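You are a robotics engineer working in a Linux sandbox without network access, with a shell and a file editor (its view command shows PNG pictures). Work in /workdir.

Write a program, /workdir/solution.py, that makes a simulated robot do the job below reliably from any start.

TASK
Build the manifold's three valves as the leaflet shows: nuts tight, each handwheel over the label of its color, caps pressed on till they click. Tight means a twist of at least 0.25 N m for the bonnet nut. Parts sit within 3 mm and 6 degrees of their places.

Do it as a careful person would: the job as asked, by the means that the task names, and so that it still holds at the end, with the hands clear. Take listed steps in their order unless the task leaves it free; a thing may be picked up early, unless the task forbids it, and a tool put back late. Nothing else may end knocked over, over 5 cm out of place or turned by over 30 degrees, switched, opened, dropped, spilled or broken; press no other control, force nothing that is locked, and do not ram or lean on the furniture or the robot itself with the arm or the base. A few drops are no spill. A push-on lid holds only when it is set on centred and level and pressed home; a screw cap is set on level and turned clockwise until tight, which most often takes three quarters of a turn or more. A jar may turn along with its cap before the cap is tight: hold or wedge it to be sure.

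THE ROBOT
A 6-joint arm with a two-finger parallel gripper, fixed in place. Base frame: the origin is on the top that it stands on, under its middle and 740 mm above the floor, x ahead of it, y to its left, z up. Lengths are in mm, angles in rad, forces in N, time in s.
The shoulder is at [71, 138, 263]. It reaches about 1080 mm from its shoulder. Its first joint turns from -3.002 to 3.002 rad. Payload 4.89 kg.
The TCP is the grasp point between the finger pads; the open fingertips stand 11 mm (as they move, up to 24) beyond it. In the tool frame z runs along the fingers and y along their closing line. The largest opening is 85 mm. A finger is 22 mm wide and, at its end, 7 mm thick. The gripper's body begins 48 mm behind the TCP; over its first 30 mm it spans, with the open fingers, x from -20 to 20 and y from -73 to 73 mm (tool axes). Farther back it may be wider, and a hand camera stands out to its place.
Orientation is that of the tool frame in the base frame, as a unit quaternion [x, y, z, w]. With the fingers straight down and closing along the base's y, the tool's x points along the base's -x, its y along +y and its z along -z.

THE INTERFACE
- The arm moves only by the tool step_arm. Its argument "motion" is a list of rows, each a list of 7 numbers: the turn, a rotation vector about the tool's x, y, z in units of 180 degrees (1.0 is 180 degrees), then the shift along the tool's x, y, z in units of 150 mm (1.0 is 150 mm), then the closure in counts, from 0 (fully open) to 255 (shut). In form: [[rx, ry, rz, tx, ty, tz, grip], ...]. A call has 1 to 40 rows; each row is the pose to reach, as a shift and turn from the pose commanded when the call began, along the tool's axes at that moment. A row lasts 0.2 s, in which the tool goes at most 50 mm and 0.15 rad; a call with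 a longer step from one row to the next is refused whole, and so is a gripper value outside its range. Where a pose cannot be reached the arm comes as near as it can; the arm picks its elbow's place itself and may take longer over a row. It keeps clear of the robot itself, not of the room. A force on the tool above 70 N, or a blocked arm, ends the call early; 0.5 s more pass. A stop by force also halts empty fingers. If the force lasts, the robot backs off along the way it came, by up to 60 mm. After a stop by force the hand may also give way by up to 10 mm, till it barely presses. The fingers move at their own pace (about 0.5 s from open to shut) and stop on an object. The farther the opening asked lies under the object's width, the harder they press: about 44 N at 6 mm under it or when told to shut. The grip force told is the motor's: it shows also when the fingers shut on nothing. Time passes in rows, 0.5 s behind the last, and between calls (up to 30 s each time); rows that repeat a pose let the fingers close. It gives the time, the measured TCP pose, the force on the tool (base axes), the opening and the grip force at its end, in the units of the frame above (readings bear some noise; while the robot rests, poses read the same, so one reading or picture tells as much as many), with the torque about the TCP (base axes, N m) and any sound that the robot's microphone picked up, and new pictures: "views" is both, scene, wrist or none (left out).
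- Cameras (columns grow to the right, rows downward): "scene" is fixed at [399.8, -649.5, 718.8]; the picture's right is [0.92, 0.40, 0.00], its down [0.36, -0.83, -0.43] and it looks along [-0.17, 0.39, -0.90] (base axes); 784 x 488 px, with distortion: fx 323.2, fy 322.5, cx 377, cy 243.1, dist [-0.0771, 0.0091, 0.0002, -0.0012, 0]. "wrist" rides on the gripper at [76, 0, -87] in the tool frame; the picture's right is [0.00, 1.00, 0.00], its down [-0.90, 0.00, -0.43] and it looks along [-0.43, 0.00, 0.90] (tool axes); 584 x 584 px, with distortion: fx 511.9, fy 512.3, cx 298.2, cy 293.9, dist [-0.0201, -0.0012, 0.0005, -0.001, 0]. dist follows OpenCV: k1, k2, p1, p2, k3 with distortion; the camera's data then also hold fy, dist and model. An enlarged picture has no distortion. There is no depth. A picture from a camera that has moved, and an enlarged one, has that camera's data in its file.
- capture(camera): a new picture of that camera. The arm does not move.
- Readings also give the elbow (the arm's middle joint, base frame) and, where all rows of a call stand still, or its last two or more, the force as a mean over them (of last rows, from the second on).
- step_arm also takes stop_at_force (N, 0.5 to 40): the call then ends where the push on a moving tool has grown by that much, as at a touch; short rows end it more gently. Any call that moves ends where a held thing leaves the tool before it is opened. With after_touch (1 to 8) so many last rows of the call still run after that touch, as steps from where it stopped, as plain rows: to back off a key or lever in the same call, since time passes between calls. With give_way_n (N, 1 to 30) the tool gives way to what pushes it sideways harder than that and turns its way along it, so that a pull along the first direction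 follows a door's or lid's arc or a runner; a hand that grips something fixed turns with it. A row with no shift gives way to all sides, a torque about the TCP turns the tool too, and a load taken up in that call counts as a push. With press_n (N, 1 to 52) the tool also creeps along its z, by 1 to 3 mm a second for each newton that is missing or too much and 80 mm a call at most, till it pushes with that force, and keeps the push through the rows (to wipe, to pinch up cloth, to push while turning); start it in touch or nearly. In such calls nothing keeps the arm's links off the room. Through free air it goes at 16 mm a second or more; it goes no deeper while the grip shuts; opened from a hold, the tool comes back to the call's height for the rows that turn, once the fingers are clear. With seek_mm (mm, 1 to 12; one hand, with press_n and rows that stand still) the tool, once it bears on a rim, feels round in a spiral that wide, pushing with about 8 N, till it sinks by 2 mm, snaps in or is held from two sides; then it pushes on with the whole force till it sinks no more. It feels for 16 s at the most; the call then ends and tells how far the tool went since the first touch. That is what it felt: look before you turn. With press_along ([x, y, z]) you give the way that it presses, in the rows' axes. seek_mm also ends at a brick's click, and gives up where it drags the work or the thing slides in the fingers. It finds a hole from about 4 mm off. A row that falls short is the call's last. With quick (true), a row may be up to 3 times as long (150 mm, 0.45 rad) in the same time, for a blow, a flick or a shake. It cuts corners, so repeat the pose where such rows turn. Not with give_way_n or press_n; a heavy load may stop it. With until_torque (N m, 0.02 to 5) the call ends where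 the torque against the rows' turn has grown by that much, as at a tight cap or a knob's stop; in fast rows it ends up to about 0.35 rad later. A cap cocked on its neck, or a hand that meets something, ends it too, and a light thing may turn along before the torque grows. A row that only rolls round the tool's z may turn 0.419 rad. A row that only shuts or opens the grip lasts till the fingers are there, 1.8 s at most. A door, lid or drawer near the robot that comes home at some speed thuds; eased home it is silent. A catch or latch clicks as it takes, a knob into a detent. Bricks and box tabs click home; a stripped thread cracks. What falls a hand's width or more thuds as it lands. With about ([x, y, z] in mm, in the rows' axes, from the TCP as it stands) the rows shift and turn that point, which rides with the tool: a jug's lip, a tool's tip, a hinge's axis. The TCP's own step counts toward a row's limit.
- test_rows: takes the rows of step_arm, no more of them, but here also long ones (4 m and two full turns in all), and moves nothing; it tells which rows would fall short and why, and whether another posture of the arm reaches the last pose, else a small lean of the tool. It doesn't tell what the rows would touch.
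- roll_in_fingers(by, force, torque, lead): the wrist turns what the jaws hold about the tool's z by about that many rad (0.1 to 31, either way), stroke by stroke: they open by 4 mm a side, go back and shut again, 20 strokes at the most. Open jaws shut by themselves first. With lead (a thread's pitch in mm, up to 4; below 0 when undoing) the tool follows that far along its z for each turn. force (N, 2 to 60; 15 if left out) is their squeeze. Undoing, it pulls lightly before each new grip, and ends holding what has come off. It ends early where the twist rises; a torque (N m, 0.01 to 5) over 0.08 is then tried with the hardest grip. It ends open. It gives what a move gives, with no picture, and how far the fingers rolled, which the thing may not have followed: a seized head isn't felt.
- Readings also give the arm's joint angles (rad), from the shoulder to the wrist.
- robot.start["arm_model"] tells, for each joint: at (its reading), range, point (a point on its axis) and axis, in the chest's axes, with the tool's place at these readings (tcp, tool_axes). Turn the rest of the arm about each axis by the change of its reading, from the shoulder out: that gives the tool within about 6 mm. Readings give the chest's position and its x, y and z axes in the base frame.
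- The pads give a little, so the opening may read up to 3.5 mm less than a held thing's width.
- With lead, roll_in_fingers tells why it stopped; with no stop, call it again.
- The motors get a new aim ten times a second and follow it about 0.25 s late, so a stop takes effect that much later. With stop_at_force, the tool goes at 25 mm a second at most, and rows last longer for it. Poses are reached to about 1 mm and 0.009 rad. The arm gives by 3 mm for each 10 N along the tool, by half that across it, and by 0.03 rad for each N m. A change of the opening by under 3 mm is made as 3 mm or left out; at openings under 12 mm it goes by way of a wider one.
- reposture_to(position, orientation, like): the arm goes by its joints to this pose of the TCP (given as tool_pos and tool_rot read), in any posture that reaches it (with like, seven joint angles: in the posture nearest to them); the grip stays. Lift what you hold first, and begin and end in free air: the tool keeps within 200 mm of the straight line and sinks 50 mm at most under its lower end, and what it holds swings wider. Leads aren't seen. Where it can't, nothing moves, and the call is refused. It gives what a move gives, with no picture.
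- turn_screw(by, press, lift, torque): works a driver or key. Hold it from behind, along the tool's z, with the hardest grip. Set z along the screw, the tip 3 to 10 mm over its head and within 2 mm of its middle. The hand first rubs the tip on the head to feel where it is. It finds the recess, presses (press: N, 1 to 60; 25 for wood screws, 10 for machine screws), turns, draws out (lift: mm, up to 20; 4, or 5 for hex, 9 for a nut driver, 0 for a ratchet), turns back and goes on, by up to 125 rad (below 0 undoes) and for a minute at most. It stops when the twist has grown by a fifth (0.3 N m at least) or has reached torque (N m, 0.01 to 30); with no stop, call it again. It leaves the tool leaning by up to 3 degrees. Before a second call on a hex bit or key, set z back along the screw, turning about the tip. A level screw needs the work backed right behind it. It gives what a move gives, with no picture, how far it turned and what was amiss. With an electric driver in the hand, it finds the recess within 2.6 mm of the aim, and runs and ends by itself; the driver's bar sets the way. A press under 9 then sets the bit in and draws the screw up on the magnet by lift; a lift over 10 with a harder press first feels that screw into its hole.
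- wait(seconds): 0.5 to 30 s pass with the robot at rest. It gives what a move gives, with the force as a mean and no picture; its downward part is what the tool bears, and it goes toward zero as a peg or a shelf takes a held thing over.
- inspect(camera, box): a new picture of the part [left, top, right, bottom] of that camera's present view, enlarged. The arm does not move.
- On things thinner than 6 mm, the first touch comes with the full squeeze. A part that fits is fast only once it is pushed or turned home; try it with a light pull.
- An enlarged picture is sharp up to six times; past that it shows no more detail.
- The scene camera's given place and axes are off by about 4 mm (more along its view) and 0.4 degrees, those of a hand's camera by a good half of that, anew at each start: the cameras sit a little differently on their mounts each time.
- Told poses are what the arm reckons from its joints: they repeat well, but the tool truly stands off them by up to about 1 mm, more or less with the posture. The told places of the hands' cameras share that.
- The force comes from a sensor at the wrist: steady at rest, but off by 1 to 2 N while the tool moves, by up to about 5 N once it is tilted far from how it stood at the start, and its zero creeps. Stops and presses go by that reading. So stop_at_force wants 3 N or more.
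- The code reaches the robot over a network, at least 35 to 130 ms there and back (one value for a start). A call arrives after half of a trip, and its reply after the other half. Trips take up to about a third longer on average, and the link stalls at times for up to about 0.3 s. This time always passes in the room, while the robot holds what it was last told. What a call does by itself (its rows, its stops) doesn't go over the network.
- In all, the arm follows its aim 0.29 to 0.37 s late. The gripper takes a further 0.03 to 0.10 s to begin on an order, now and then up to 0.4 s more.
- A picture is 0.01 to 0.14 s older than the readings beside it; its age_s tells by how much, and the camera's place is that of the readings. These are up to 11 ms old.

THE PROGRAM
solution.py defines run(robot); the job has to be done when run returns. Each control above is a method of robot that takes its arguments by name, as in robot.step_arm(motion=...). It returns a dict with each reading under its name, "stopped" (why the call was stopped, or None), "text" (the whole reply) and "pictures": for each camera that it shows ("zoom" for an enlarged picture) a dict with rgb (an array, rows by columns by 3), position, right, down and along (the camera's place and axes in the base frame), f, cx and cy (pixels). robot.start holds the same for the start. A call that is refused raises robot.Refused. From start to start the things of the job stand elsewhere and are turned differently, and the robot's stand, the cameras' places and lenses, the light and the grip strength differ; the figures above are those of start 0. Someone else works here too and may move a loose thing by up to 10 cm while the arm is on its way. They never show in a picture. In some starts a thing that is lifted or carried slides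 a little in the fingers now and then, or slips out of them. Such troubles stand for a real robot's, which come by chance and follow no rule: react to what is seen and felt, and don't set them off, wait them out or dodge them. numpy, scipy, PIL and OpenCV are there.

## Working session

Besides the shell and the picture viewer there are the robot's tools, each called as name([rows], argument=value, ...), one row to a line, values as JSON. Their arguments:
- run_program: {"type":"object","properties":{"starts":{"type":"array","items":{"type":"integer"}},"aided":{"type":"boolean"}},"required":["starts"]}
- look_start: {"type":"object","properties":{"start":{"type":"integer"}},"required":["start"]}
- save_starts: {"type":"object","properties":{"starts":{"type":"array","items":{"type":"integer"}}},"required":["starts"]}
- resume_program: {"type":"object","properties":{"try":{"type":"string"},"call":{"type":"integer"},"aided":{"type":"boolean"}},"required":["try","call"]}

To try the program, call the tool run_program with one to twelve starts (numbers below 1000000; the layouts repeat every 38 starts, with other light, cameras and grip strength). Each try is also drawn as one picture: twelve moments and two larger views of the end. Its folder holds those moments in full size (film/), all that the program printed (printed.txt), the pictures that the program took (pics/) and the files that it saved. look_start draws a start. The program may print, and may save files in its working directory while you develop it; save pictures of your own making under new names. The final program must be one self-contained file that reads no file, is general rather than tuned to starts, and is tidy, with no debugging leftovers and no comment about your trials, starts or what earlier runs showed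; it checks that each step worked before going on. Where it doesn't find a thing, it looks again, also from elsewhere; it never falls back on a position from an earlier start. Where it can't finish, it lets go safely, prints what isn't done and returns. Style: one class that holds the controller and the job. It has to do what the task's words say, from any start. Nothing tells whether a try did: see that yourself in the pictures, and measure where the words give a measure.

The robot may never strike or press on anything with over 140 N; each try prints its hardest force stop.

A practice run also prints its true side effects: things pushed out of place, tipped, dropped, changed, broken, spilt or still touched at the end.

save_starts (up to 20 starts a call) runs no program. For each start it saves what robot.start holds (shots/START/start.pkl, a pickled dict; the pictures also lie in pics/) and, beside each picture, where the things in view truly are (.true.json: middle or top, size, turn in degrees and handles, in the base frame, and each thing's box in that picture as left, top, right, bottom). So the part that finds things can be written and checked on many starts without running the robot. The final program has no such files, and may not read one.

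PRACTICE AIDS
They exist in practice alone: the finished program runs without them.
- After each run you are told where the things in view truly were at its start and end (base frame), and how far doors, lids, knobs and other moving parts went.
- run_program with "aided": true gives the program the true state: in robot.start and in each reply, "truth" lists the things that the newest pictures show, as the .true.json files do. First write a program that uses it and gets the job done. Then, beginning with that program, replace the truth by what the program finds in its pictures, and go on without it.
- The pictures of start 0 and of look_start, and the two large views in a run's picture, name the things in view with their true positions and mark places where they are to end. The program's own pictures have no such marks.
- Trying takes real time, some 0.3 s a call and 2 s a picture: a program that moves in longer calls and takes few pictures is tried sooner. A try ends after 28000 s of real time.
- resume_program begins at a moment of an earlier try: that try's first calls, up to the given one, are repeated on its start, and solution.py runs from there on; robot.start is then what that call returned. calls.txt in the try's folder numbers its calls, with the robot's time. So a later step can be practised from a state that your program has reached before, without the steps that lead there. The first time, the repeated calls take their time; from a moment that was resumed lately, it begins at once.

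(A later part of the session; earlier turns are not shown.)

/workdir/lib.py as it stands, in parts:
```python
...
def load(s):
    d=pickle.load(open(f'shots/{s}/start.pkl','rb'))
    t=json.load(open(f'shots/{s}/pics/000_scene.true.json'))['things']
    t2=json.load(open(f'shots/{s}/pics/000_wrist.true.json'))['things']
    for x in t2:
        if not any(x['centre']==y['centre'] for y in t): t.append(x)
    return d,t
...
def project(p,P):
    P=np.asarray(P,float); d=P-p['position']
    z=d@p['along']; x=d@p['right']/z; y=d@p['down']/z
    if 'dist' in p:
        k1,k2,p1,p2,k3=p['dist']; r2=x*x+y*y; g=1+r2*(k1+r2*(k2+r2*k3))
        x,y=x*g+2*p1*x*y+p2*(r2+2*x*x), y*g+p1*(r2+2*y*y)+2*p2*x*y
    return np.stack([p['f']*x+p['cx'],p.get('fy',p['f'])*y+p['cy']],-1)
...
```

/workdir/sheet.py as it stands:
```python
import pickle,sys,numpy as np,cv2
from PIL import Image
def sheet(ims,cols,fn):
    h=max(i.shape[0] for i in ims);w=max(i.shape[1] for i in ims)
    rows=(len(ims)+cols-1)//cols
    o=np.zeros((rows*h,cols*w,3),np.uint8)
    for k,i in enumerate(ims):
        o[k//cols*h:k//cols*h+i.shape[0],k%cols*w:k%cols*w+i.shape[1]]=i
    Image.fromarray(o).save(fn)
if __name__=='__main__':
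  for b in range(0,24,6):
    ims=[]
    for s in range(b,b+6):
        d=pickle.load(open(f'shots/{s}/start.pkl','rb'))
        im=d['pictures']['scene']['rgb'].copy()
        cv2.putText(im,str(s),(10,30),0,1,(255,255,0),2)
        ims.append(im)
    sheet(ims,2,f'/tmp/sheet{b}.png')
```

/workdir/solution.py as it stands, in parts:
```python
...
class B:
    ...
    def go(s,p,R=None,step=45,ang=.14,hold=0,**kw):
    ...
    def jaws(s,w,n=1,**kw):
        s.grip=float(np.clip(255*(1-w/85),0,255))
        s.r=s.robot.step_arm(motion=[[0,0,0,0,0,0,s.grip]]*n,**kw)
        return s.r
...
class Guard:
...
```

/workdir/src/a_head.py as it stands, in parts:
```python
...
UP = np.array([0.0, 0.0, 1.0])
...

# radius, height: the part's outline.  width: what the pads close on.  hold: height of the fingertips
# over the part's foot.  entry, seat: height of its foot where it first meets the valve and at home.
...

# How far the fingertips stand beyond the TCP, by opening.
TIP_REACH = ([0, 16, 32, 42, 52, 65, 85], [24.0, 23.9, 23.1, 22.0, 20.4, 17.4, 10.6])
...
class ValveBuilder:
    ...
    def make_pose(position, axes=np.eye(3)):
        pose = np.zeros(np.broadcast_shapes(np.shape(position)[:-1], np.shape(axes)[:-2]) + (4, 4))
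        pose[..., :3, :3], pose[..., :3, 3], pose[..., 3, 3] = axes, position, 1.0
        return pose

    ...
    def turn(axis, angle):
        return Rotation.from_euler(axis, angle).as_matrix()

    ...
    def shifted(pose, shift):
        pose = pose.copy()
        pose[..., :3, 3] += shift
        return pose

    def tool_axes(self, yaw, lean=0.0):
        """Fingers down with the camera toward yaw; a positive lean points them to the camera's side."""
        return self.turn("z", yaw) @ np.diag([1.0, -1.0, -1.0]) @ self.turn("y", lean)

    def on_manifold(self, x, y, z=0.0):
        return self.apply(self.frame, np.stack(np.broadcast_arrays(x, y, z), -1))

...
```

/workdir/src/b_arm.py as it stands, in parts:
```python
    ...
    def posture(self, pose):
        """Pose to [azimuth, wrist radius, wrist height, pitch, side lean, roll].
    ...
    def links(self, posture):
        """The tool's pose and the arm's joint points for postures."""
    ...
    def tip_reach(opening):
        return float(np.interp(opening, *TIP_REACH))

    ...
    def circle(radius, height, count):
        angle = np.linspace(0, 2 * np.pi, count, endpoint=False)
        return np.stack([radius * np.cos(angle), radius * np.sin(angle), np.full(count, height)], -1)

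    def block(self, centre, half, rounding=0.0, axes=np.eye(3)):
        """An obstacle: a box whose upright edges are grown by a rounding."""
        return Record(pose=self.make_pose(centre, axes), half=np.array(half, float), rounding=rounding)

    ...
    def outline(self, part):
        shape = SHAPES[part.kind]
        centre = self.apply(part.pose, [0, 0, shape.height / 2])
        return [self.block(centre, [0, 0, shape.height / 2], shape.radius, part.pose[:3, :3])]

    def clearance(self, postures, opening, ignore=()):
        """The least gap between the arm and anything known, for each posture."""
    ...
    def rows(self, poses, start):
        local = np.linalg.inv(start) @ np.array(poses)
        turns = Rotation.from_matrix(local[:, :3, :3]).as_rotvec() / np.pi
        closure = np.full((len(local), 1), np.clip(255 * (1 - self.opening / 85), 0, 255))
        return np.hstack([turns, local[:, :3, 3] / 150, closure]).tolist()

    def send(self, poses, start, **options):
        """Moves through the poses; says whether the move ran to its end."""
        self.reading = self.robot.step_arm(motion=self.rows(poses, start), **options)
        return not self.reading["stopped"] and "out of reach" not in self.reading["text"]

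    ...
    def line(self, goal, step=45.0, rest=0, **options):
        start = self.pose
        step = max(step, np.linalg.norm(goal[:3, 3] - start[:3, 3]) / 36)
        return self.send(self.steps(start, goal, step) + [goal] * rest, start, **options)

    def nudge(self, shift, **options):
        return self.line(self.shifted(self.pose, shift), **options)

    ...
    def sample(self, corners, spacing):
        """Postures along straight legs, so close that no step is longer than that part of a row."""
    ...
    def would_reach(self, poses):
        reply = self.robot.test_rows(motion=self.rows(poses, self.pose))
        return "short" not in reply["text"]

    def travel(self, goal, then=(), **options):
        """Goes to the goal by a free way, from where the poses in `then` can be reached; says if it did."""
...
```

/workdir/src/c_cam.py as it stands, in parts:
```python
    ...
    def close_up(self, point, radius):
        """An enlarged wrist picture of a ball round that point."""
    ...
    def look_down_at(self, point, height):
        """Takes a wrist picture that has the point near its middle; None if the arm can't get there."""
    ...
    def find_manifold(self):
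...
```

View /workdir/start0/pics/000_scene.png

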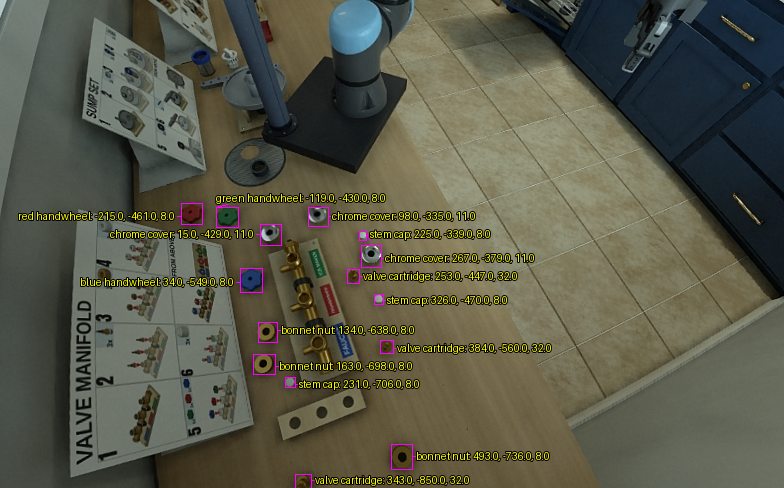

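```bash
cd /workdir; 
python3 - <<'E'
import re
s=open('src/a_head.py').read()
a=s.index('# radius, height'); b=s.index('# How far the fingertips')
s=s[:a]+'''# The parts, in the leaflet's order.
#   radius, height  the outline
#   width, hold     what the pads close on, and how high the fingertips then stand over the part's foot
#   entry, on, seat height of its foot where it first meets the valve, where it stays by itself, and at home
#   push            the most that it is pushed with while in the fingers
#   span, face      opening for pressing it from above, and the height on the part that the tips then meet
SHAPES = {
    "cartridge": Record(radius=13.0, height=64.0, width=16.0, hold=23.0, entry=84.0, on=76.0, seat=66.0,
                        push=45, span=19.0, face=22.0),
    "nut": Record(radius=19.5, height=16.0, width=39.0, hold=2.5, entry=130.0, on=85.0, seat=76.0,
                  push=10, span=22.0, face=16.0),
    "cover": Record(radius=24.5, height=22.0, width=48.5, hold=3.0, entry=130.0, on=79.0, seat=74.0,
                    push=10, span=22.0, face=22.0),
    "wheel": Record(radius=27.5, height=16.0, width=53.0, hold=2.5, entry=130.0, on=116.0, seat=106.0,
                    push=14, span=22.0, face=16.0),
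    "cap": Record(radius=9.0, height=16.0, width=18.0, hold=4.0, entry=130.0, on=126.0, seat=122.0,
                  push=14, span=0.0, face=16.0),
}
NUT_TORQUE = 0.45

'''+s[b:]
open('src/a_head.py','w').write(s)
E
cat > src/f_job.py <<'E'

    # ------------------------------------------------------------------ picking

    def best_poses(self, stages, opening, ignore, extra=0.0):
        """Orders candidates, given as one array of poses for each stage of a move, by room and ease."""
        postures = self.posture(np.array(stages))
        gaps = self.clearance(postures, opening, ignore).min(0)
        stretch = np.hypot(postures[..., 1], postures[..., 2]).max(0) - self.longest
        roll = postures[0, :, 5]
        cost = (np.clip(14 - gaps, 0, None) ** 2 + np.clip(25 + stretch, 0, None) + extra
                + 3 * np.abs(roll - self.posture(self.pose)[5]) + 3 * np.abs(roll))
        steady = np.ptp(postures[..., 5], axis=0) < 1.0
        return [index for index in np.argsort(cost) if gaps[index] > 1 and steady[index]]

    def backed(self, pose, distance):
        return self.shifted(pose, -distance * pose[..., :3, 2])

    def upright_grasps(self, part):
        """Poses whose pads lie on the part's sides, with the fingers leaning as little as the place allows."""
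        shape = SHAPES[part.kind]
        leans = np.radians([0, 8, -8, 16, -16, 24, -24, 32, -32, 44, -44, 56, -56])
        yaw, lean = np.array(list(product(np.radians(np.arange(0, 360, 10)), leans))).T
        axes, slope = self.tool_axes(yaw, lean), np.tan(np.abs(lean))
        inset = np.minimum(11 * np.cos(lean), 2.5 / np.maximum(slope, 1e-6))
        on_pad = np.stack(np.broadcast_arrays(np.sign(lean) * (inset / np.cos(lean) - 11), 0,
                                              self.tip_reach(shape.width)), -1)
        contact = part.pose[:3, 3] + (shape.hold + inset * slope)[:, None] * UP
        poses = self.make_pose(contact - (axes @ on_pad[..., None])[..., 0], axes)
        return poses, 15 * (lean != 0) + 90 * np.abs(lean)

    def hover_over(self, part):
        """Goes to where the part can be seen and gripped; returns the grasp, or None."""
        poses, awkward = self.upright_grasps(part)
        opening = SHAPES[part.kind].width + 15
        stages = [self.backed(poses, distance) for distance in (75, 45, 20, 0)]
        self.opening = opening
        for index in self.best_poses(stages, opening, [part], awkward)[:25]:
            if self.travel(stages[0][index], then=[poses[index]], views="wrist"):
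                return poses[index]
        return None

    def holding(self):
        return abs(self.reading["width"] - SHAPES[self.held.kind].width) < 5

    def pick(self, part):
        """Takes the part up; says whether it is in the fingers."""
        grasp = self.hover_over(part)
        if grasp is None:
            return False
        planned = part.pose[:3, 3].copy()
        if not self.pinpoint(part):
            self.look_again(planned)
            return False
        shift = part.pose[:3, 3] - planned
        if np.linalg.norm(shift) > 8:
            return False
        grasp = self.shifted(grasp, shift)
        self.line(self.backed(grasp, 42), rest=1)
        reached = self.line(grasp, step=5, stop_at_force=6)
        if reached:
            self.jaws(0, rest=1)
            self.held = part
            part.in_hand = np.linalg.inv(self.pose) @ part.pose
            part.in_hand[1, 3] = 0.0
            if self.holding() and self.line(self.backed(self.pose, 30), step=15) and self.holding():
                return True
            self.held = None
            self.jaws(SHAPES[part.kind].width + 15)
        self.line(self.backed(self.pose, 75))
        self.look_again(planned)
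        return False

    # ------------------------------------------------------------------ fitting

    def held_foot(self):
        return (self.pose @ self.held.in_hand)[:3, 3]

    def carrying(self, valve, height, spin):
        """The tool's pose that has the held part upright on the valve's axis, its foot at that height."""
        return self.make_pose([*valve.neck[:2], height], self.turn("z", spin)) @ np.linalg.inv(self.held.in_hand)

    def carry_to(self, valve):
        """Brings the held part over the valve; returns its spin about the upright there, or None."""
        shape = SHAPES[self.held.kind]
        spins = np.radians(np.arange(0, 360, 10))
        stages = [self.carrying(valve, height, spins) for height in (shape.entry + 22, shape.seat)]
        for index in self.best_poses(stages, shape.width + 15, [valve])[:8]:
            if self.travel(stages[0][index], then=[stages[1][index]]):
                return spins[index]
            if not self.holding():
                break
        return None

    def press(self, force, rows=6, **options):
        """Pushes straight down with that force."""
        pose = self.pose
        self.send([pose] * rows, pose, press_n=force, press_along=(-pose[2, :3]).tolist(), **options)

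    def set_on(self, valve, spin):
        """Lowers the held part onto the valve; says whether it is far enough on to be let go."""
        shape = SHAPES[self.held.kind]
        self.line(self.carrying(valve, shape.entry + 12, spin), rest=1)
        self.line(self.carrying(valve, shape.entry + 4, spin), rest=1)
        for seek in (0, 2, 4):
            if not self.holding():
                return False
            self.line(self.carrying(valve, shape.seat - 1, spin) if not seek else
                      self.shifted(self.pose, (shape.seat - 1 - self.held_foot()[2]) * UP), step=3, stop_at_force=5)
            self.note("touch", self.held_foot() - valve.neck * [1, 1, 0])
            if self.held_foot()[2] < shape.on:
                return True
            self.press(shape.push, **({"seek_mm": seek} if seek else {}))
            self.note("pressed", self.held_foot() - valve.neck * [1, 1, 0])
            if self.held_foot()[2] < shape.on:
                return True
        return False

    def over_valve(self, valve, height):
        """The upright pose on the valve's axis that is nearest to the present one."""
        across = self.pose[:3, 1]
        return self.make_pose([*valve.neck[:2], height], self.tool_axes(np.arctan2(across[0], -across[1])))

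    def press_home(self, valve, kind, force):
        """Presses on the part with the fingertips; returns how far it then stands over its seat."""
        shape = SHAPES[kind]
        home = shape.seat + shape.face + self.tip_reach(shape.span)
        clear = max(shape.entry + shape.height, 130) + 30
        self.nudge((clear - self.pose[2, 3]) * UP)
        self.opening = shape.span
        self.line(self.over_valve(valve, clear), rest=3)
        self.line(self.over_valve(valve, home + shape.on - shape.seat + 8), step=20, rest=1)
        self.line(self.over_valve(valve, home - 7), step=3, stop_at_force=5)
        self.note("first touch", self.pose[2, 3] - home)
        self.press(force)
        height = self.pose[2, 3] - home
        self.note("height", kind, height)
        self.line(self.over_valve(valve, clear), rest=1, views="wrist")
        return height

    def screw_down(self, valve):
        shape = SHAPES["nut"]
        self.line(self.over_valve(valve, 84 + self.tip_reach(shape.width)), step=10, rest=1)
        for _ in range(3):
            self.reading = self.robot.roll_in_fingers(by=28, force=20, torque=NUT_TORQUE, lead=1.6)
            self.opening = self.reading["width"]
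            if "torque asked" in self.reading["text"]:
                return True
        return False

    def fit(self, part, valve):
        """Puts the held part on the valve and makes it fast; says whether that worked."""
        spin = self.carry_to(valve)
        if spin is None or not self.measure_hold():
            return False
        if not self.set_on(valve, spin):
            return False
        shape = SHAPES[part.kind]
        self.jaws(shape.width + 15)
        self.held = None
        self.parts = [other for other in self.parts if other is not part]
        valve.outline.append((shape.radius, shape.seat + shape.height))
        if part.kind == "nut":
            self.screw_down(valve)
        self.press_home(valve, part.kind, 50 if part.kind in ("cap", "cartridge") else 20)
        self.close_up(np.r_[valve.neck[:2], 110], 45)
        return True

    def build(self, kind, valve):
        for _ in range(6):
            parts = [part for part in self.parts if part.kind == kind and part.colour in (None, valve.colour)]
            if not parts:
                self.survey()
                continue
            part = min(parts, key=lambda part: np.linalg.norm(part.pose[:3, 3] - valve.neck))
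            self.note("pick", kind, part.pose[:3, 3])
            if self.pick(part):
                if self.fit(part, valve):
                    return
                self.trouble(part, valve)
        raise RuntimeError(f"the {kind} of the {valve.colour} valve could not be fitted")

    def run(self):
        self.find_manifold()
        self.survey()
        self.measure_necks()
        for kind in SHAPES:
            for valve in self.valves:
                self.build(kind, valve)
        self.look_down_at(self.frame[:3, 3], 330)
E
cat > src/dev_aided.py <<'E'

KIND={'valve cartridge':'cartridge','bonnet nut':'nut','chrome cover':'cover','stem cap':'cap'}
class Aided(ValveBuilder):
    def note(s,*a): s.robot.note(*a)
    def truths(s):
        out=[]
        for t in s.robot.truth or []:
            n=t['name']; k='wheel' if 'handwheel' in n else KIND.get(n)
            if k and t['centre'][2]<60:
                out.append(Record(kind=k,colour=n.split()[0] if k=='wheel' else None,pose=s.make_pose([*t['centre'][:2],0.0]),tilt=t['tilt']))
        return out
    def merge(s):
        for p in s.truths():
            if not any(q.kind==p.kind and np.linalg.norm(q.pose[:3,3]-p.pose[:3,3])<15 for q in s.parts): s.parts.append(p)
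    def set_manifold(s,frame,colours):
        super().set_manifold(frame,colours)
        axes=frame[:3,:3]
        lean=axes@s.turn('x',-np.radians(28))
        s.furniture+=[s.block(s.on_manifold(0,160,0)+lean@[0,10,150],[260,10,155],0,lean),
                      s.block(s.on_manifold(0,430,500),[1500,50,500],0,axes),
                      s.block(s.on_manifold(690,170,0)+lean@[0,10,150],[215,10,155],0,lean),
                      s.block(s.on_manifold(-220,44,9),[24,87,9],0,axes)]
    def survey(s):
        for x,y in ((280,-140),(280,130),(0,130),(-290,130),(-290,-140),(0,-140)):
            shot=s.look_down_at(s.on_manifold(x,y),380)
            s.note('survey',x,y,shot is not None,s.posture(s.pose))
            if shot is not None: s.merge()
        print('parts',len(s.parts))
    def measure_necks(s):
        s.opening=85
        for v,plan in ((s.valves[1],((200,-1.6),(200,1.55),(120,1.55),(120,0),(120,-1.6))),(s.valves[0],((120,-1.6),(120,1.55))),(s.valves[2],((120,1.55),(120,-1.6)))):
            for z,roll in plan:
                p=s.posture(s.make_pose([*v.neck[:2],z],s.tool_axes(0))); p[5]=roll
                goal=s.links(p).pose
                ok=s.travel(goal); s.line(goal,rest=2)
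                s.note('calib',v.neck,z,roll,ok,s.reading['tool_rot'])
                s.close_up(v.neck,26)
            s.nudge(40*UP)
        s.true_necks()
    def true_necks(s):
        pass
    def pinpoint(s,part):
        s.note('hover',part.kind,s.reading['tool_rot'])
        s.close_up(part.pose[:3,3]+SHAPES[part.kind].height/2*UP,45)
        c=[p for p in s.truths() if p.kind==part.kind and p.colour==part.colour and np.linalg.norm(p.pose[:3,3]-part.pose[:3,3])<20]
        if not c:
            print('MOVED',part.kind,part.pose[:3,3]); s.parts=[p for p in s.parts if p is not part]; return False
        part.pose=c[0].pose
        if c[0].tilt>10: raise RuntimeError('tilted')
        return True
    def look_again(s,point):
        s.look_down_at(point,330); s.merge()
    def measure_hold(s):
        s.line(s.pose,rest=1)
        s.note('hold',s.held.kind,s.held.in_hand[:3,3],s.reading['tool_rot'])
        s.close_up(s.held_foot()+SHAPES[s.held.kind].height/2*UP,45)
        c=[t for t in s.robot.truth if t['centre'][2]>70 and np.linalg.norm(np.array(t['centre'])-s.held_foot()-SHAPES[s.held.kind].height/2*UP)<15]
        s.note('true hold',[(t['name'],np.round(np.array(t['centre'])-s.held_foot()-SHAPES[s.held.kind].height/2*UP,1).tolist(),t['tilt']) for t in c])
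        return s.holding()
    def trouble(s,part,valve):
        s.robot.capture(camera='wrist'); s.robot.capture(camera='scene')
        print('TROUBLE',part.kind,s.reading['text']); print(s.robot.truth)
        raise RuntimeError('trouble')
E
cat > mk.py <<'E'
import sys
files=sys.argv[1].split(',')
s=''.join(open('src/%s.py'%f).read() for f in files)
open('solution.py','w').write(s)
compile(s,'solution.py','exec')
E
cat > src/r_collect.py <<'E'

def run(robot):
    b=Aided(Guard(robot,300,900))
    b.find_manifold(); print(b.frame, [v.colour for v in b.valves])
    b.survey(); b.measure_necks()
    r=b.robot.test_rows(motion=[[0,0,0,0,0,-0.1,0]]); print({k:v for k,v in r.items()})
    r=b.robot.test_rows(motion=[[0,0,0,0,0,-0.1,0],[0,0,0,0,0,-9,0]]); print({k:v for k,v in r.items()})
E
python3 mk.py a_head,b_arm,c_cam,f_job,dev,dev_aided,r_collect
```

```text
(no output)
```

run_program(starts=[0,13], aided=true)

```text
start 0: the program ran to its end; ended at 60 s after 59 calls; force stops 0; side effects: none; picture: runs/011_start0/film.png
truly, at the start (base frame, mm): valve cartridge middle [253.0, -447.0, 32.0], turned -147.0 degrees; chrome cover middle [267.0, -379.0, 11.0], turned 128.0 degrees; blue handwheel middle [34.0, -549.0, 8.0], turned 62.0 degrees; valve cartridge middle [384.0, -560.0, 32.0], turned 162.0 degrees; chrome cover middle [98.0, -335.0, 11.0], turned 54.0 degrees; red handwheel middle [-215.0, -461.0, 8.0], turned 0.0 degrees; valve cartridge middle [343.0, -850.0, 32.0], turned -133.0 degrees; chrome cover middle [15.0, -429.0, 11.0], turned 177.0 degrees; green handwheel middle [-119.0, -430.0, 8.0], turned -164.0 degrees; bonnet nut middle [493.0, -736.0, 8.0], turned 69.0 degrees; stem cap middle [326.0, -470.0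, 8.0], turned -157.0 degrees; bonnet nut middle [163.0, -698.0, 8.0], turned 126.0 degrees; stem cap middle [225.0, -339.0, 8.0], turned -180.0 degrees; bonnet nut middle [134.0, -638.0, 8.0], turned 111.0 degrees; stem cap middle [231.0, -706.0, 8.0], turned -10.0 degrees
truly, at the end (base frame, mm): valve cartridge middle [253.0, -447.0, 32.0], turned -147.0 degrees; chrome cover middle [267.0, -379.0, 11.0], turned 128.0 degrees; blue handwheel middle [34.0, -549.0, 8.0], turned 62.0 degrees; valve cartridge middle [384.0, -560.0, 32.0], turned 162.0 degrees; chrome cover middle [98.0, -335.0, 11.0], turned 54.0 degrees; red handwheel middle [-215.0, -461.0, 8.0], turned 0.0 degrees; valve cartridge middle [343.0, -850.0, 32.0], turned -133.0 degrees; chrome cover middle [15.0, -429.0, 11.0], turned 177.0 degrees; green handwheel middle [-119.0, -430.0, 8.0], turned -164.0 degrees; bonnet nut middle [493.0, -736.0, 8.0], turned 69.0 degrees; stem cap middle [326.0, -470.0, 8.0], turned -157.0 degrees; bonnet nut middle [163.0, -698.0, 8.0], turned 126.0 degrees; stem cap middle [225.0, -339.0, 8.0], turned -180.0 degrees; bonnet nut middle [134.0, -638.0, 8.0], turned 111.0 degrees; stem cap middle [231.0, -706.0, 8.0], turned -10.0 degrees; leaflet middle [-11.0, -721.0, 133.0], turned 134.0 degrees
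at the shoulder); short by 758.0 mm and 0.0 rad; no clear posture reaches the last pose from here)', 'would fall short': 'row 2 (row 2: joint 3 at its end (1 is at the shoulder); short by 758.0 mm and 0.0 rad; no clear posture reaches the last pose from here)', 'truth': [{'name': 'valve cartridge', 'centre': [253.0, -447.0, 32.0], 'size': [26.0, 26.0, 64.0], 'yaw': -147.0, 'tilt': 0, 'foot_top_z': [0.0, 64.0]}, {'name': 'chrome cover', 'centre': [267.0, -379.0, 11.0], 'size': [49.0, 49.0, 22.0], 'yaw': 128.0, 'tilt': 0, 'foot_top_z': [0.0, 22.0]}, {'name': 'blue handwheel', 'centre': [34.0, -549.0, 8.0], 'size': [53.0, 53.0, 16.0], 'yaw': 62.0, 'tilt': 0, 'foot_top_z': [0.0, 16.0]}, {'name': 'valve cartridge', 'centre': [384.0, -560.0, 32.0], 'size': [26.0, 26.0, 64.0], 'yaw': 162.0, 'tilt': 0, 'foot_top_z': [0.0, 64.0]}, {'name': 'chrome cover', 'centre': [98.0, -335.0, 11.0], 'size': [49.0, 49.0, 22.0], 'yaw': 54.0, 'tilt': 0, 'foot_top_z': [0.0, 22.0]}, {'name': 'red handwheel', 'centre': [-215.0, -461.0, 8.0], 'size': [53.0, 53.0, 16.0], 'yaw': 0.0, 'tilt': 0, 'foot_top_z': [0.0, 16.0]}, {'name': 'valve cartridge', 'centre': [343.0, -850.0, 32.0], 'size': [26.0, 26.0, 64.0], 'yaw': -133.0, 'tilt': 0, 'foot_top_z': [0.0, 64.0]}, {'name': 'chrome cover', 'centre': [15.0, -429.0, 11.0], 'size': [49.0, 49.0, 22.0], 'yaw': 177.0, 'tilt': 0, 'foot_top_z': [0.0, 22.0]}, {'name': 'green handwheel', 'centre': [-119.0, -430.0, 8.0], 'size': [53.0, 53.0, 16.0], 'yaw': -164.0, 'tilt': 0, 'foot_top_z': [0.0, 16.0]}, {'name': 'bonnet nut', 'centre': [493.0, -736.0, 8.0], 'size': [39.0, 39.0, 16.0], 'yaw': 69.0, 'tilt': 0, 'foot_top_z': [0.0, 16.0]}, {'name': 'stem cap', 'centre': [326.0, -470.0, 8.0], 'size': [18.0, 18.0, 16.0], 'yaw': -157.0, 'tilt': 0, 'foot_top_z': [0.0, 16.0]},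 {'name': 'bonnet nut', 'centre': [163.0, -698.0, 8.0], 'size': [39.0, 39.0, 16.0], 'yaw': 126.0, 'tilt': 0, 'foot_top_z': [0.0, 16.0]}, {'name': 'stem cap', 'centre': [225.0, -339.0, 8.0], 'size': [18.0, 18.0, 16.0], 'yaw': -180.0, 'tilt': 0, 'foot_top_z': [0.0, 16.0]}, {'name': 'bonnet nut', 'centre': [134.0, -638.0, 8.0], 'size': [39.0, 39.0, 16.0], 'yaw': 111.0, 'tilt': 0, 'foot_top_z': [0.0, 16.0]}, {'name': 'stem cap', 'centre': [231.0, -706.0, 8.0], 'size': [18.0, 18.0, 16.0], 'yaw': -10.0, 'tilt': 0, 'foot_top_z': [0.0, 16.0]}, {'name': 'leaflet', 'centre': [-11.0, -721.0, 133.0], 'size': [420.0, 193.0, 265.0], 'yaw': 134.0, 'tilt': 0, 'foot_top_z': [0.0, 265.0]}], 'pictures': {}}

start 13: the program ran to its end; ended at 53 s after 67 calls; force stops 0; side effects: none; picture: runs/011_start13/film.png
truly, at the start (base frame, mm): valve cartridge middle [265.0, -544.0, 32.0], turned 88.0 degrees; chrome cover middle [371.0, -603.0, 11.0], turned -110.0 degrees; blue handwheel middle [-223.0, -582.0, 8.0], turned 66.0 degrees; valve cartridge middle [263.0, -931.0, 32.0], turned 78.0 degrees; chrome cover middle [-27.0, -390.0, 11.0], turned -46.0 degrees; red handwheel middle [86.0, -662.0, 8.0], turned 19.0 degrees; valve cartridge middle [403.0, -472.0, 32.0], turned 92.0 degrees; chrome cover middle [-30.0, -510.0, 11.0], turned -114.0 degrees; green handwheel middle [154.0, -381.0, 8.0], turned -2.0 degrees; bonnet nut middle [368.0, -888.0, 8.0], turned -116.0 degrees; stem cap middle [451.0, -514.0, 8.0], turned -3.0 degrees; bonnet nut middle [184.0, -784.0, 8.0], turned -164.0 degrees; stem cap middle [9.0, -598.0, 8.0], turned -58.0 degrees; bonnet nut middle [449.0, -774.0, 8.0], turned 69.0 degrees; stem cap middle [455.0, -632.0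, 8.0], turned -117.0 degrees
truly, at the end (base frame, mm): valve cartridge middle [265.0, -544.0, 32.0], turned 88.0 degrees; chrome cover middle [371.0, -603.0, 11.0], turned -110.0 degrees; blue handwheel middle [-223.0, -582.0, 8.0], turned 66.0 degrees; valve cartridge middle [263.0, -931.0, 32.0], turned 78.0 degrees; red handwheel middle [86.0, -662.0, 8.0], turned 19.0 degrees; valve cartridge middle [403.0, -472.0, 32.0], turned 92.0 degrees; chrome cover middle [-30.0, -510.0, 11.0], turned -114.0 degrees; green handwheel middle [154.0, -381.0, 8.0], turned -2.0 degrees; bonnet nut middle [184.0, -784.0, 8.0], turned -164.0 degrees; stem cap middle [9.0, -598.0, 8.0], turned -58.0 degrees; leaflet middle [4.0, -809.0, 133.0], turned 135.0 degrees; cartridge holder middle [318.0, -799.0, 9.0], turned 135.0 degrees
(1 is at the shoulder); short by 798.0 mm and 0.0 rad; no clear posture reaches the last pose from here)', 'would fall short': 'row 2 (row 2: joint 3 at its end (1 is at the shoulder); short by 798.0 mm and 0.0 rad; no clear posture reaches the last pose from here)', 'truth': [{'name': 'valve cartridge', 'centre': [265.0, -544.0, 32.0], 'size': [26.0, 26.0, 64.0], 'yaw': 88.0, 'tilt': 0, 'foot_top_z': [0.0, 64.0]}, {'name': 'chrome cover', 'centre': [371.0, -603.0, 11.0], 'size': [49.0, 49.0, 22.0], 'yaw': -110.0, 'tilt': 0, 'foot_top_z': [0.0, 22.0]}, {'name': 'blue handwheel', 'centre': [-223.0, -582.0, 8.0], 'size': [53.0, 53.0, 16.0], 'yaw': 66.0, 'tilt': 0, 'foot_top_z': [0.0, 16.0]}, {'name': 'valve cartridge', 'centre': [263.0, -931.0, 32.0], 'size': [26.0, 26.0, 64.0], 'yaw': 78.0, 'tilt': 0, 'foot_top_z': [0.0, 64.0]}, {'name': 'chrome cover', 'centre': [-27.0, -390.0, 11.0], 'size': [49.0, 49.0, 22.0], 'yaw': -46.0, 'tilt': 0, 'foot_top_z':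 [0.0, 22.0]}, {'name': 'red handwheel', 'centre': [86.0, -662.0, 8.0], 'size': [53.0, 53.0, 16.0], 'yaw': 19.0, 'tilt': 0, 'foot_top_z': [0.0, 16.0]}, {'name': 'valve cartridge', 'centre': [403.0, -472.0, 32.0], 'size': [26.0, 26.0, 64.0], 'yaw': 92.0, 'tilt': 0, 'foot_top_z': [0.0, 64.0]}, {'name': 'chrome cover', 'centre': [-30.0, -510.0, 11.0], 'size': [49.0, 49.0, 22.0], 'yaw': -114.0, 'tilt': 0, 'foot_top_z': [0.0, 22.0]}, {'name': 'green handwheel', 'centre': [154.0, -381.0, 8.0], 'size': [53.0, 53.0, 16.0], 'yaw': -2.0, 'tilt': 0, 'foot_top_z': [0.0, 16.0]}, {'name': 'bonnet nut', 'centre': [368.0, -888.0, 8.0], 'size': [39.0, 39.0, 16.0], 'yaw': -116.0, 'tilt': 0, 'foot_top_z': [0.0, 16.0]}, {'name': 'stem cap', 'centre': [451.0, -514.0, 8.0], 'size': [18.0, 18.0, 16.0], 'yaw': -3.0, 'tilt': 0, 'foot_top_z': [0.0, 16.0]}, {'name': 'bonnet nut', 'centre': [184.0, -784.0, 8.0], 'size': [39.0, 39.0, 16.0], 'yaw': -164.0, 'tilt': 0, 'foot_top_z': [0.0, 16.0]}, {'name': 'stem cap', 'centre': [9.0, -598.0, 8.0], 'size': [18.0, 18.0, 16.0], 'yaw': -58.0, 'tilt': 0, 'foot_top_z': [0.0, 16.0]}, {'name': 'bonnet nut', 'centre': [449.0, -774.0, 8.0], 'size': [39.0, 39.0, 16.0], 'yaw': 69.0, 'tilt': 0, 'foot_top_z': [0.0, 16.0]}, {'name': 'stem cap', 'centre': [455.0, -632.0, 8.0], 'size': [18.0, 18.0, 16.0], 'yaw': -117.0, 'tilt': 0, 'foot_top_z': [0.0, 16.0]}, {'name': 'leaflet', 'centre': [4.0, -809.0, 133.0], 'size': [420.0, 193.0, 265.0], 'yaw': 135.0, 'tilt': 0, 'foot_top_z': [0.0, 265.0]}], 'pictures': {}}
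```

```bash
cd /workdir; ls runs
```

```text
002_start1
004_start13
005_start13
006_start13
007_start13
008_start13
009_start13
010_start13
011_start0
011_start13
```

```bash
cd /workdir; cut -c1-200 runs/011_start0/printed.txt | head -12; cut -c1-190 runs/011_start0/log.txt | head -48; ls runs/011_start0/pics | tr '\n' ' '; grep '^#' runs/011_start13/log.txt
```

```text
[[  -0.70604929   -0.7081627     0.          191.93926058]
 [   0.7081627    -0.70604929    0.         -546.62274824]
 [   0.            0.            1.            0.        ]
 [   0.            0.            0.            1.        ]] ['blue', 'red', 'green']
parts 15
{'stopped': None, 'text': 'every row is in reach', 'every row is in reach': '', 'truth': [{'name': 'valve cartridge', 'centre': [253.0, -447.0, 32.0], 'size': [26.0, 26.0, 64.0], 'yaw': -147.0, 'tilt'
{'stopped': None, 'text': 'would fall short: row 2 (row 2: joint 3 at its end (1 is at the shoulder); short by 758.0 mm and 0.0 rad; no clear posture reaches the last pose from here)', 'would fall sho
1 test_rows {'motion': 5}  every row is in reach
2 step_arm {'motion': 18} 5.5 [281.9, -541.7, 375.1] [-0.2, 0.5, -0.6] [-0.05, -0.03, 0.0] 85.1 0.0 
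3 step_arm {'motion': 3, 'views': 'wrist'} 6.8 [199.3, -570.4, 379.8] [-0.2, -0.3, -0.3] [0.04, -0.03, -0.01] 85.1 0.1 
4 test_rows {'motion': 2}  every row is in reach
5 step_arm {'motion': 9, 'views': 'wrist'} 10.5 [119.3, -260.8, 379.8] [-0.3, 1.6, -0.3] [-0.22, -0.04, 0.08] 85.1 0.1 
# survey 280 -140 True [-1.5, 211.46, 355.88, -0.2, -0.39, -1.07]
# survey 280 130 False [-1.5, 211.46, 355.88, -0.2, -0.39, -1.07]
6 test_rows {'motion': 3}  every row is in reach
7 step_arm {'motion': 11, 'views': 'wrist'} 13.7 [102.2, -667.5, 380.0] [-0.3, -0.3, -0.3] [0.02, -0.06, -0.01] 85.1 0.2 
# survey 0 130 True [-1.68, 668.95, 377.97, -0.43, -0.07, -0.16]
8 test_rows {'motion': 1}  every row is in reach
9 step_arm {'motion': 5, 'views': 'wrist'} 15.7 [264.2, -703.5, 380.1] [-0.4, -0.1, -0.3] [0.0, -0.05, 0.01] 85.1 0.1 
# survey -290 130 True [-1.47, 620.43, 358.96, 0.0, -0.01, -0.18]
10 test_rows {'motion': 2}  every row is in reach
11 step_arm {'motion': 6, 'views': 'wrist'} 17.8 [463.8, -604.8, 380.0] [-0.3, 0.5, -0.3] [-0.08, -0.06, 0.0] 85.1 0.1 
# survey -290 -140 True [-1.16, 667.42, 374.0, -0.2, -0.03, -0.17]
12 test_rows {'motion': 2}  every row is in reach
13 step_arm {'motion': 6, 'views': 'wrist'} 20.0 [303.7, -473.5, 380.0] [-0.6, 0.2, -0.4] [-0.03, -0.1, -0.02] 85.1 0.0 
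# survey 0 -140 True [-1.31, 529.2, 377.73, -0.43, -0.09, -0.19]
14 test_rows {'motion': 3}  every row is in reach
15 step_arm {'motion': 9} 22.7 [192.6, -546.8, 200.2] [0.3, 0.1, -0.1] [-0.03, 0.06, 0.02] 85.1 0.0 
16 step_arm {'motion': 3} 24.0 [192.4, -546.9, 199.5] [0.1, 0.2, 0.0] [-0.03, 0.02, 0.02] 85.1 0.1 
# calib [191.94, -546.62, 84.0] 200 -1.6 True [-0.016, 1.0, 0.0, 0.002]
17 inspect {'camera': 'wrist', 'box': [237, 186, 360, 310]}  4.71 times; it has an f, cx and cy of its own
18 test_rows {'motion': 6}  would fall short: row 6 (row 6: joint 6 at its end (1 is at the shoulder); short by 2.0 mm and 1.676 rad; another posture of the arm reaches the last pose)
19 test_rows {'motion': 6}  would fall short: row 6 (row 6: joint 6 at its end (1 is at the shoulder); short by 2.0 mm and 1.676 rad; another posture of the arm reaches the last pose)
20 test_rows {'motion': 6}  would fall short: row 6 (row 6: joint 6 at its end (1 is at the shoulder); short by 2.0 mm and 1.676 rad; another posture of the arm reaches the last pose)
21 step_arm {'motion': 27} 27.9 [192.4, -546.2, 199.9] [-0.2, 0.4, -0.2] [-0.07, -0.04, 0.01] 85.1 0.0 out of reach, approached as far as the arm can: row 13 (row 13: joint 6 at its end (1 i
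# calib [191.94, -546.62, 84.0] 200 1.55 False [-0.678, 0.735, 0.001, 0.001]
22 inspect {'camera': 'wrist', 'box': [237, 186, 360, 309]}  4.74 times; it has an f, cx and cy of its own
23 test_rows {'motion': 9}  would fall short: row 7, 8, 9 (row 7: joint 6 at its end (1 is at the shoulder); short by 5.0 mm and 2.688 rad; another posture of the arm reaches the last pose)
24 test_rows {'motion': 10}  would fall short: row 7, 8, 9, 10 (row 7: joint 6 at its end (1 is at the shoulder); short by 4.0 mm and 2.688 rad; another posture of the arm reaches the last p
25 test_rows {'motion': 10}  would fall short: row 7, 8, 9, 10 (row 7: joint 6 at its end (1 is at the shoulder); short by 3.0 mm and 2.688 rad; another posture of the arm reaches the last p
26 step_arm {'motion': 15} 29.5 [194.0, -546.9, 199.9] [-0.2, -0.1, -0.5] [0.0, -0.04, 0.01] 85.1 0.1 out of reach, approached as far as the arm can: row 1 (row 1: joint 6 at its end (1 is a
# calib [191.94, -546.62, 84.0] 120 1.55 False [-0.678, 0.735, 0.001, 0.001]
27 inspect {'camera': 'wrist', 'box': [241, 188, 364, 311]}  4.74 times; it has an f, cx and cy of its own
28 test_rows {'motion': 6}  every row is in reach
29 step_arm {'motion': 18} 34.2 [191.7, -546.0, 137.0] [0.1, -0.2, 0.0] [0.03, 0.01, 0.02] 85.1 0.1 
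30 step_arm {'motion': 5} 36.0 [191.9, -545.9, 120.0] [0.0, 0.2, 0.3] [-0.05, 0.0, 0.01] 85.1 0.1 
31 step_arm {'motion': 3} 37.3 [191.3, -547.3, 120.0] [0.1, 0.4, 0.0] [-0.06, 0.02, 0.01] 85.1 0.1 
# calib [191.94, -546.62, 84.0] 120 0 True [0.708, 0.706, 0.0, -0.002]
32 inspect {'camera': 'wrist', 'box': [208, 256, 393, 440]}  3.15 times; it has an f, cx and cy of its own
33 test_rows {'motion': 3}  every row is in reach
34 step_arm {'motion': 12} 40.9 [192.2, -546.3, 119.8] [-0.1, 0.3, -0.3] [-0.06, 0.0, 0.01] 85.1 0.1 
35 step_arm {'motion': 3} 42.3 [192.3, -546.4, 119.8] [-0.1, 0.2, -0.2] [-0.03, -0.01, 0.01] 85.1 0.1 
# calib [191.94, -546.62, 84.0] 120 -1.6 True [-0.013, 1.0, -0.002, 0.0]
36 inspect {'camera': 'wrist', 'box': [205, 257, 390, 442]}  3.15 times; it has an f, cx and cy of its own
37 step_arm {'motion': 1} 43.3 [191.4, -546.1, 159.8] [0.0, -0.3, -0.3] [0.04, 0.01, 0.0] 85.1 0.1 
000_scene.json 000_scene.png 000_wrist.json 000_wrist.png 004_wrist.json 004_wrist.png 006_wrist.json 006_wrist.png 009_wrist.json 009_wrist.png 011_wrist.json 011_wrist.png 014_wrist.json 014_wrist.png 016_wrist.json 016_wrist.png 021_zoom.json 021_zoom.png 027_zoom.json 027_zoom.png 032_zoom.json 032_zoom.png 038_zoom.json 038_zoom.png 043_zoom.json 043_zoom.png 049_zoom.json 049_zoom.png 054_zoom.json 054_zoom.png 061_zoom.json 061_zoom.png 066_zoom.json 066_zoom.png # survey 280 -140 True [-1.59, 311.55, 365.68, -0.3, -0.31, -0.77]
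# survey 280 130 False [-1.59, 311.55, 365.68, -0.3, -0.31, -0.77]
# survey 0 130 True [-1.58, 709.51, 366.77, -0.33, -0.3, -0.71]
# survey -290 130 True [-1.54, 698.9, 359.93, -0.0, -0.0, -0.58]
# survey -290 -140 True [-1.29, 594.98, 358.23, 0.01, -0.0, -0.61]
# survey 0 -140 True [-1.34, 594.41, 378.92, -0.43, -0.08, -0.18]
# calib [191.54, -616.54, 84.0] 200 -1.6 True [-0.011, 1.0, 0.0, -0.002]
# calib [191.54, -616.54, 84.0] 200 1.55 False [-0.677, 0.736, -0.001, -0.001]
# calib [191.54, -616.54, 84.0] 120 1.55 False [-0.677, 0.736, -0.001, -0.001]
# calib [191.54, -616.54, 84.0] 120 0 True [0.706, 0.708, 0.0, 0.0]
# calib [191.54, -616.54, 84.0] 120 -1.6 True [-0.01, 1.0, 0.002, -0.001]
# calib [257.18, -682.43, 84.0] 120 -1.6 True [-0.061, 0.998, -0.001, 0.001]
# calib [257.18, -682.43, 84.0] 120 1.55 False [0.713, -0.702, 0.001, 0.004]
# calib [125.9, -550.66, 84.0] 120 1.55 False [0.712, -0.702, 0.0, 0.002]
# calib [125.9, -550.66, 84.0] 120 -1.6 True [0.048, 0.999, 0.001, 0.002]
```

View /workdir/runs/011_start0/film.png

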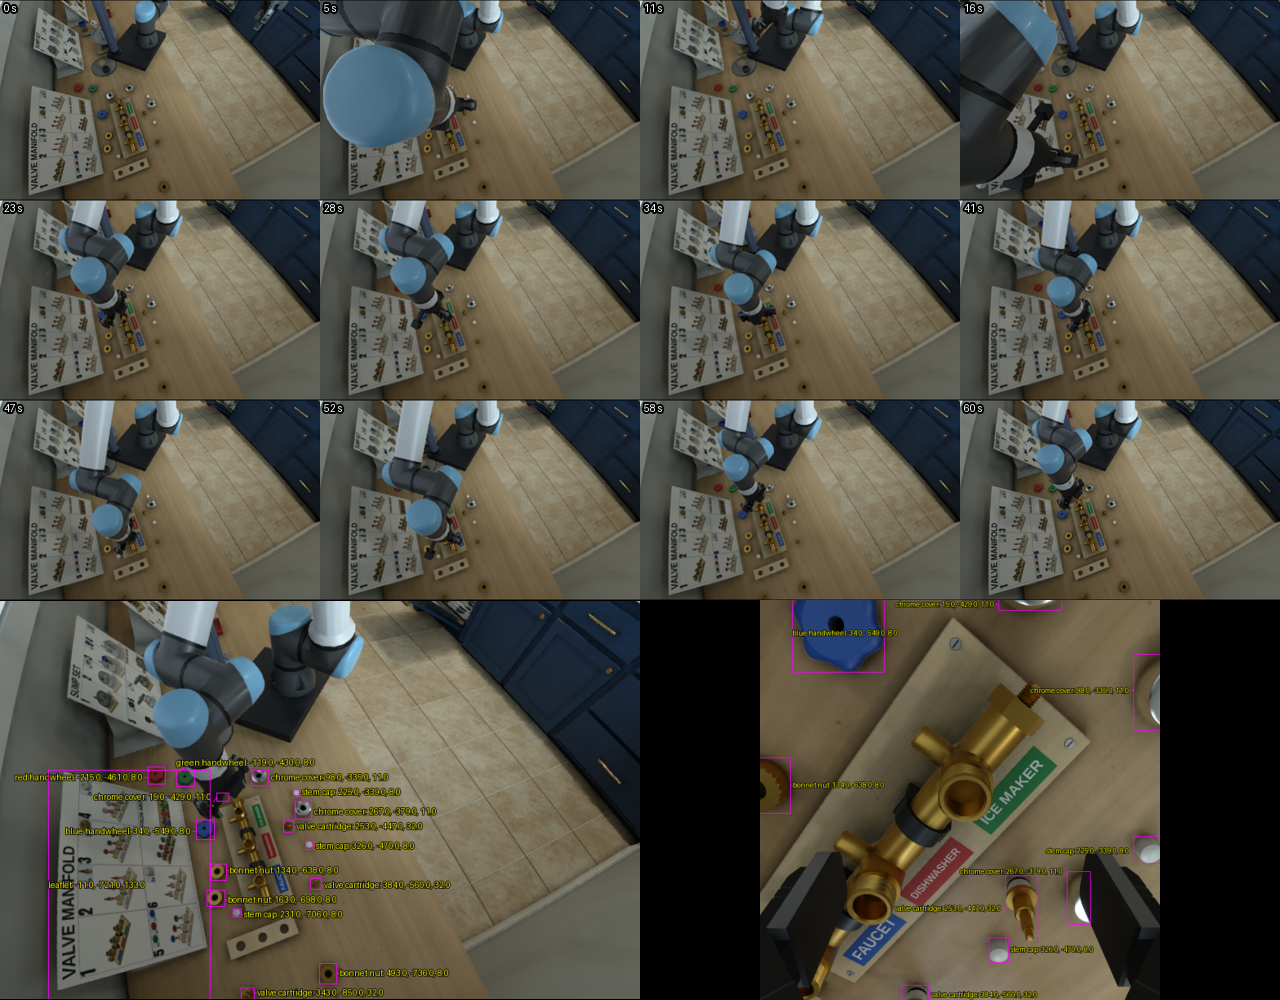

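```bash
cd /workdir; 
python3 - <<'E'
s=open('src/b_arm.py').read()
s=s.replace('''        turns = Rotation.from_matrix(local[:, :3, :3]).as_rotvec() / np.pi
''','''        turns = Rotation.from_matrix(local[:, :3, :3]).as_rotvec() / np.pi
        for before, turn in zip(turns, turns[1:]):
            if np.linalg.norm(turn - before) > 1.0:
                turn -= 2 * turn / np.linalg.norm(turn)
''')
s=s.replace('''return "short" not in reply["text"]''','''return "would fall short" not in reply''')
open('src/b_arm.py','w').write(s)
E
cat > src/r_probe.py <<'E'

def run(robot):
    b=Aided(Guard(robot,300,900))
    a=b.posture(b.pose)
    for r,h in ((420,100),(420,330),(250,100),(700,100)):
        for az in (-1.8,-2.0,-2.1,-2.2,-2.3,-2.4,-2.6,-2.8):
            g=np.array([az,r,h,0,0,0.]); m=g.copy(); m[0]=-1.2
            poses=list(b.links(b.sample([a,m,g],3.0)).pose)
            t=b.robot.test_rows(motion=b.rows(poses,b.pose))['text']
            print(r,h,az,poses[-1][:3,3].round(),len(poses),t[:150])
    g=np.array([0,420,300,0,0,-2.9]); b.travel(b.links(g).pose); g[5]=2.9
    print(b.travel(b.links(g).pose),b.reading['joint angles'])
E
python3 mk.py a_head,b_arm,c_cam,f_job,dev,dev_aided,r_probe
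python3 - <<'E'
from lib import *
from sheet import sheet
ims=[]
for s in (3,16,19,26,27,9):
    d,t=load(s); p=d['pictures']['scene']; im=p['rgb'].copy()
    for z in range(100,900,100):
        u=project(p,[-81,-178,z]); 
        if (np.array([-81,-178,z])-p['position'])@p['along']>50 and abs(u).max()<2000: cv2.circle(im,tuple(int(x) for x in u),3,(255,0,0),-1)
    ims.append(cv2.resize(im,None,fx=.6,fy=.6,interpolation=cv2.INTER_AREA)); print(s,p['position'])
sheet(ims,3,'/tmp/s.png')
E
```

```text
3 [ 400.  -499.9  718.6]
16 [400.  498.9 559.3]
19 [  50.3 -649.4  558.8]
26 [400.8 649.2 719.4]
27 [ 220.6 -499.2  719.2]
9 [ 220.4 -649.4  718.8]
```

run_program(starts=[0])

```text
start 0: the program ran to its end; ended at 20 s after 39 calls; force stops 0; side effects: none; picture: runs/012_start0/film.png
truly, at the start (base frame, mm): valve cartridge middle [253.0, -447.0, 32.0], turned -147.0 degrees; chrome cover middle [267.0, -379.0, 11.0], turned 128.0 degrees; blue handwheel middle [34.0, -549.0, 8.0], turned 62.0 degrees; valve cartridge middle [384.0, -560.0, 32.0], turned 162.0 degrees; chrome cover middle [98.0, -335.0, 11.0], turned 54.0 degrees; red handwheel middle [-215.0, -461.0, 8.0], turned 0.0 degrees; valve cartridge middle [343.0, -850.0, 32.0], turned -133.0 degrees; chrome cover middle [15.0, -429.0, 11.0], turned 177.0 degrees; green handwheel middle [-119.0, -430.0, 8.0], turned -164.0 degrees; bonnet nut middle [493.0, -736.0, 8.0], turned 69.0 degrees; stem cap middle [326.0, -470.0, 8.0], turned -157.0 degrees; bonnet nut middle [163.0, -698.0, 8.0], turned 126.0 degrees; stem cap middle [225.0, -339.0, 8.0], turned -180.0 degrees; bonnet nut middle [134.0, -638.0, 8.0], turned 111.0 degrees; stem cap middle [231.0, -706.0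, 8.0], turned -10.0 degrees
truly, at the end (base frame, mm): valve cartridge middle [253.0, -447.0, 32.0], turned -147.0 degrees; chrome cover middle [267.0, -379.0, 11.0], turned 128.0 degrees; blue handwheel middle [34.0, -549.0, 8.0], turned 62.0 degrees; valve cartridge middle [384.0, -560.0, 32.0], turned 162.0 degrees; chrome cover middle [98.0, -335.0, 11.0], turned 54.0 degrees; red handwheel middle [-215.0, -461.0, 8.0], turned 0.0 degrees; valve cartridge middle [343.0, -850.0, 32.0], turned -133.0 degrees; chrome cover middle [15.0, -429.0, 11.0], turned 177.0 degrees; green handwheel middle [-119.0, -430.0, 8.0], turned -164.0 degrees; bonnet nut middle [493.0, -736.0, 8.0], turned 69.0 degrees; stem cap middle [326.0, -470.0, 8.0], turned -157.0 degrees; bonnet nut middle [163.0, -698.0, 8.0], turned 126.0 degrees; stem cap middle [225.0, -339.0, 8.0], turned -180.0 degrees; bonnet nut middle [134.0, -638.0, 8.0], turned 111.0 degrees; stem cap middle [231.0, -706.0, 8.0], turned -10.0 degrees
 9: the arm would meet the robot's body; short by 87.0 mm and 0.175 rad; no clear posture reaches the last pose from h
420 330 -2.6 [-316. -383.  351.] 11 would fall short: row 9, 10, 11 (row 9: the arm would meet the robot's body; short by 73.0 mm and 0.122 rad; another posture of the arm reaches the la
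420 330 -2.8 [-385. -300.  351.] 12 would fall short: row 9, 10, 11, 12 (row 9: the arm would meet the robot's body; short by 63.0 mm and 0.105 rad; another posture of the arm reaches th
250 100 -1.8 [ 111. -371.  121.] 7 every row is in reach
250 100 -2.0 [  36. -374.  121.] 8 would fall short: row 8 (row 8: the arm would meet the robot's body; short by 58.0 mm and 0.157 rad; no clear posture reaches the last pose from here;
250 100 -2.1 [  -1. -370.  121.] 8 would fall short: row 8 (row 8: the arm would meet the robot's body; short by 95.0 mm and 0.244 rad; no clear posture reaches the last pose from here;
250 100 -2.2 [ -38. -362.  121.] 8 would fall short: row 7, 8 (row 7: the arm would meet the robot's body; short by 6.0 mm and 0.017 rad; no clear posture reaches the last pose from her
250 100 -2.3 [ -73. -350.  121.] 8 would fall short: row 7, 8 (row 7: the arm would meet the robot's body; short by 34.0 mm and 0.087 rad; no clear posture reaches the last pose from he
250 100 -2.4 [-107. -335.  121.] 9 would fall short: row 8, 9 (row 8: the arm would meet the robot's body; short by 95.0 mm and 0.244 rad; no clear posture reaches the last pose from he
250 100 -2.6 [-171. -295.  121.] 9 would fall short: row 7, 8, 9 (row 7: the arm would meet the robot's body; short by 20.0 mm and 0.052 rad; no clear posture reaches the last pose from
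250 100 -2.8 [-225. -243.  121.] 10 would fall short: row 8, 9, 10 (row 8: the arm would meet the robot's body; short by 116.0 mm and 0.314 rad; no clear posture reaches the last pose fr
700 100 -1.8 [   9. -809.  121.] 12 every row is in reach
700 100 -2.0 [-151. -783.  121.] 13 every row is in reach
700 100 -2.1 [-228. -758.  121.] 14 every row is in reach
700 100 -2.2 [-302. -726.  121.] 14 every row is in reach
700 100 -2.3 [-373. -686.  121.] 15 every row is in reach
700 100 -2.4 [-439. -639.  121.] 16 every row is in reach
700 100 -2.6 [-556. -527.  121.] 17 every row is in reach
700 100 -2.8 [-649. -394.  121.] 18 would fall short: row 17, 18 (row 17: the arm would meet the robot's body; short by 20.0 mm and 0.017 rad; no clear posture reaches the last pose from
True [-0.002, 0.113, 0.0, 1.775, 1.887, 1.567, 2.899]
```

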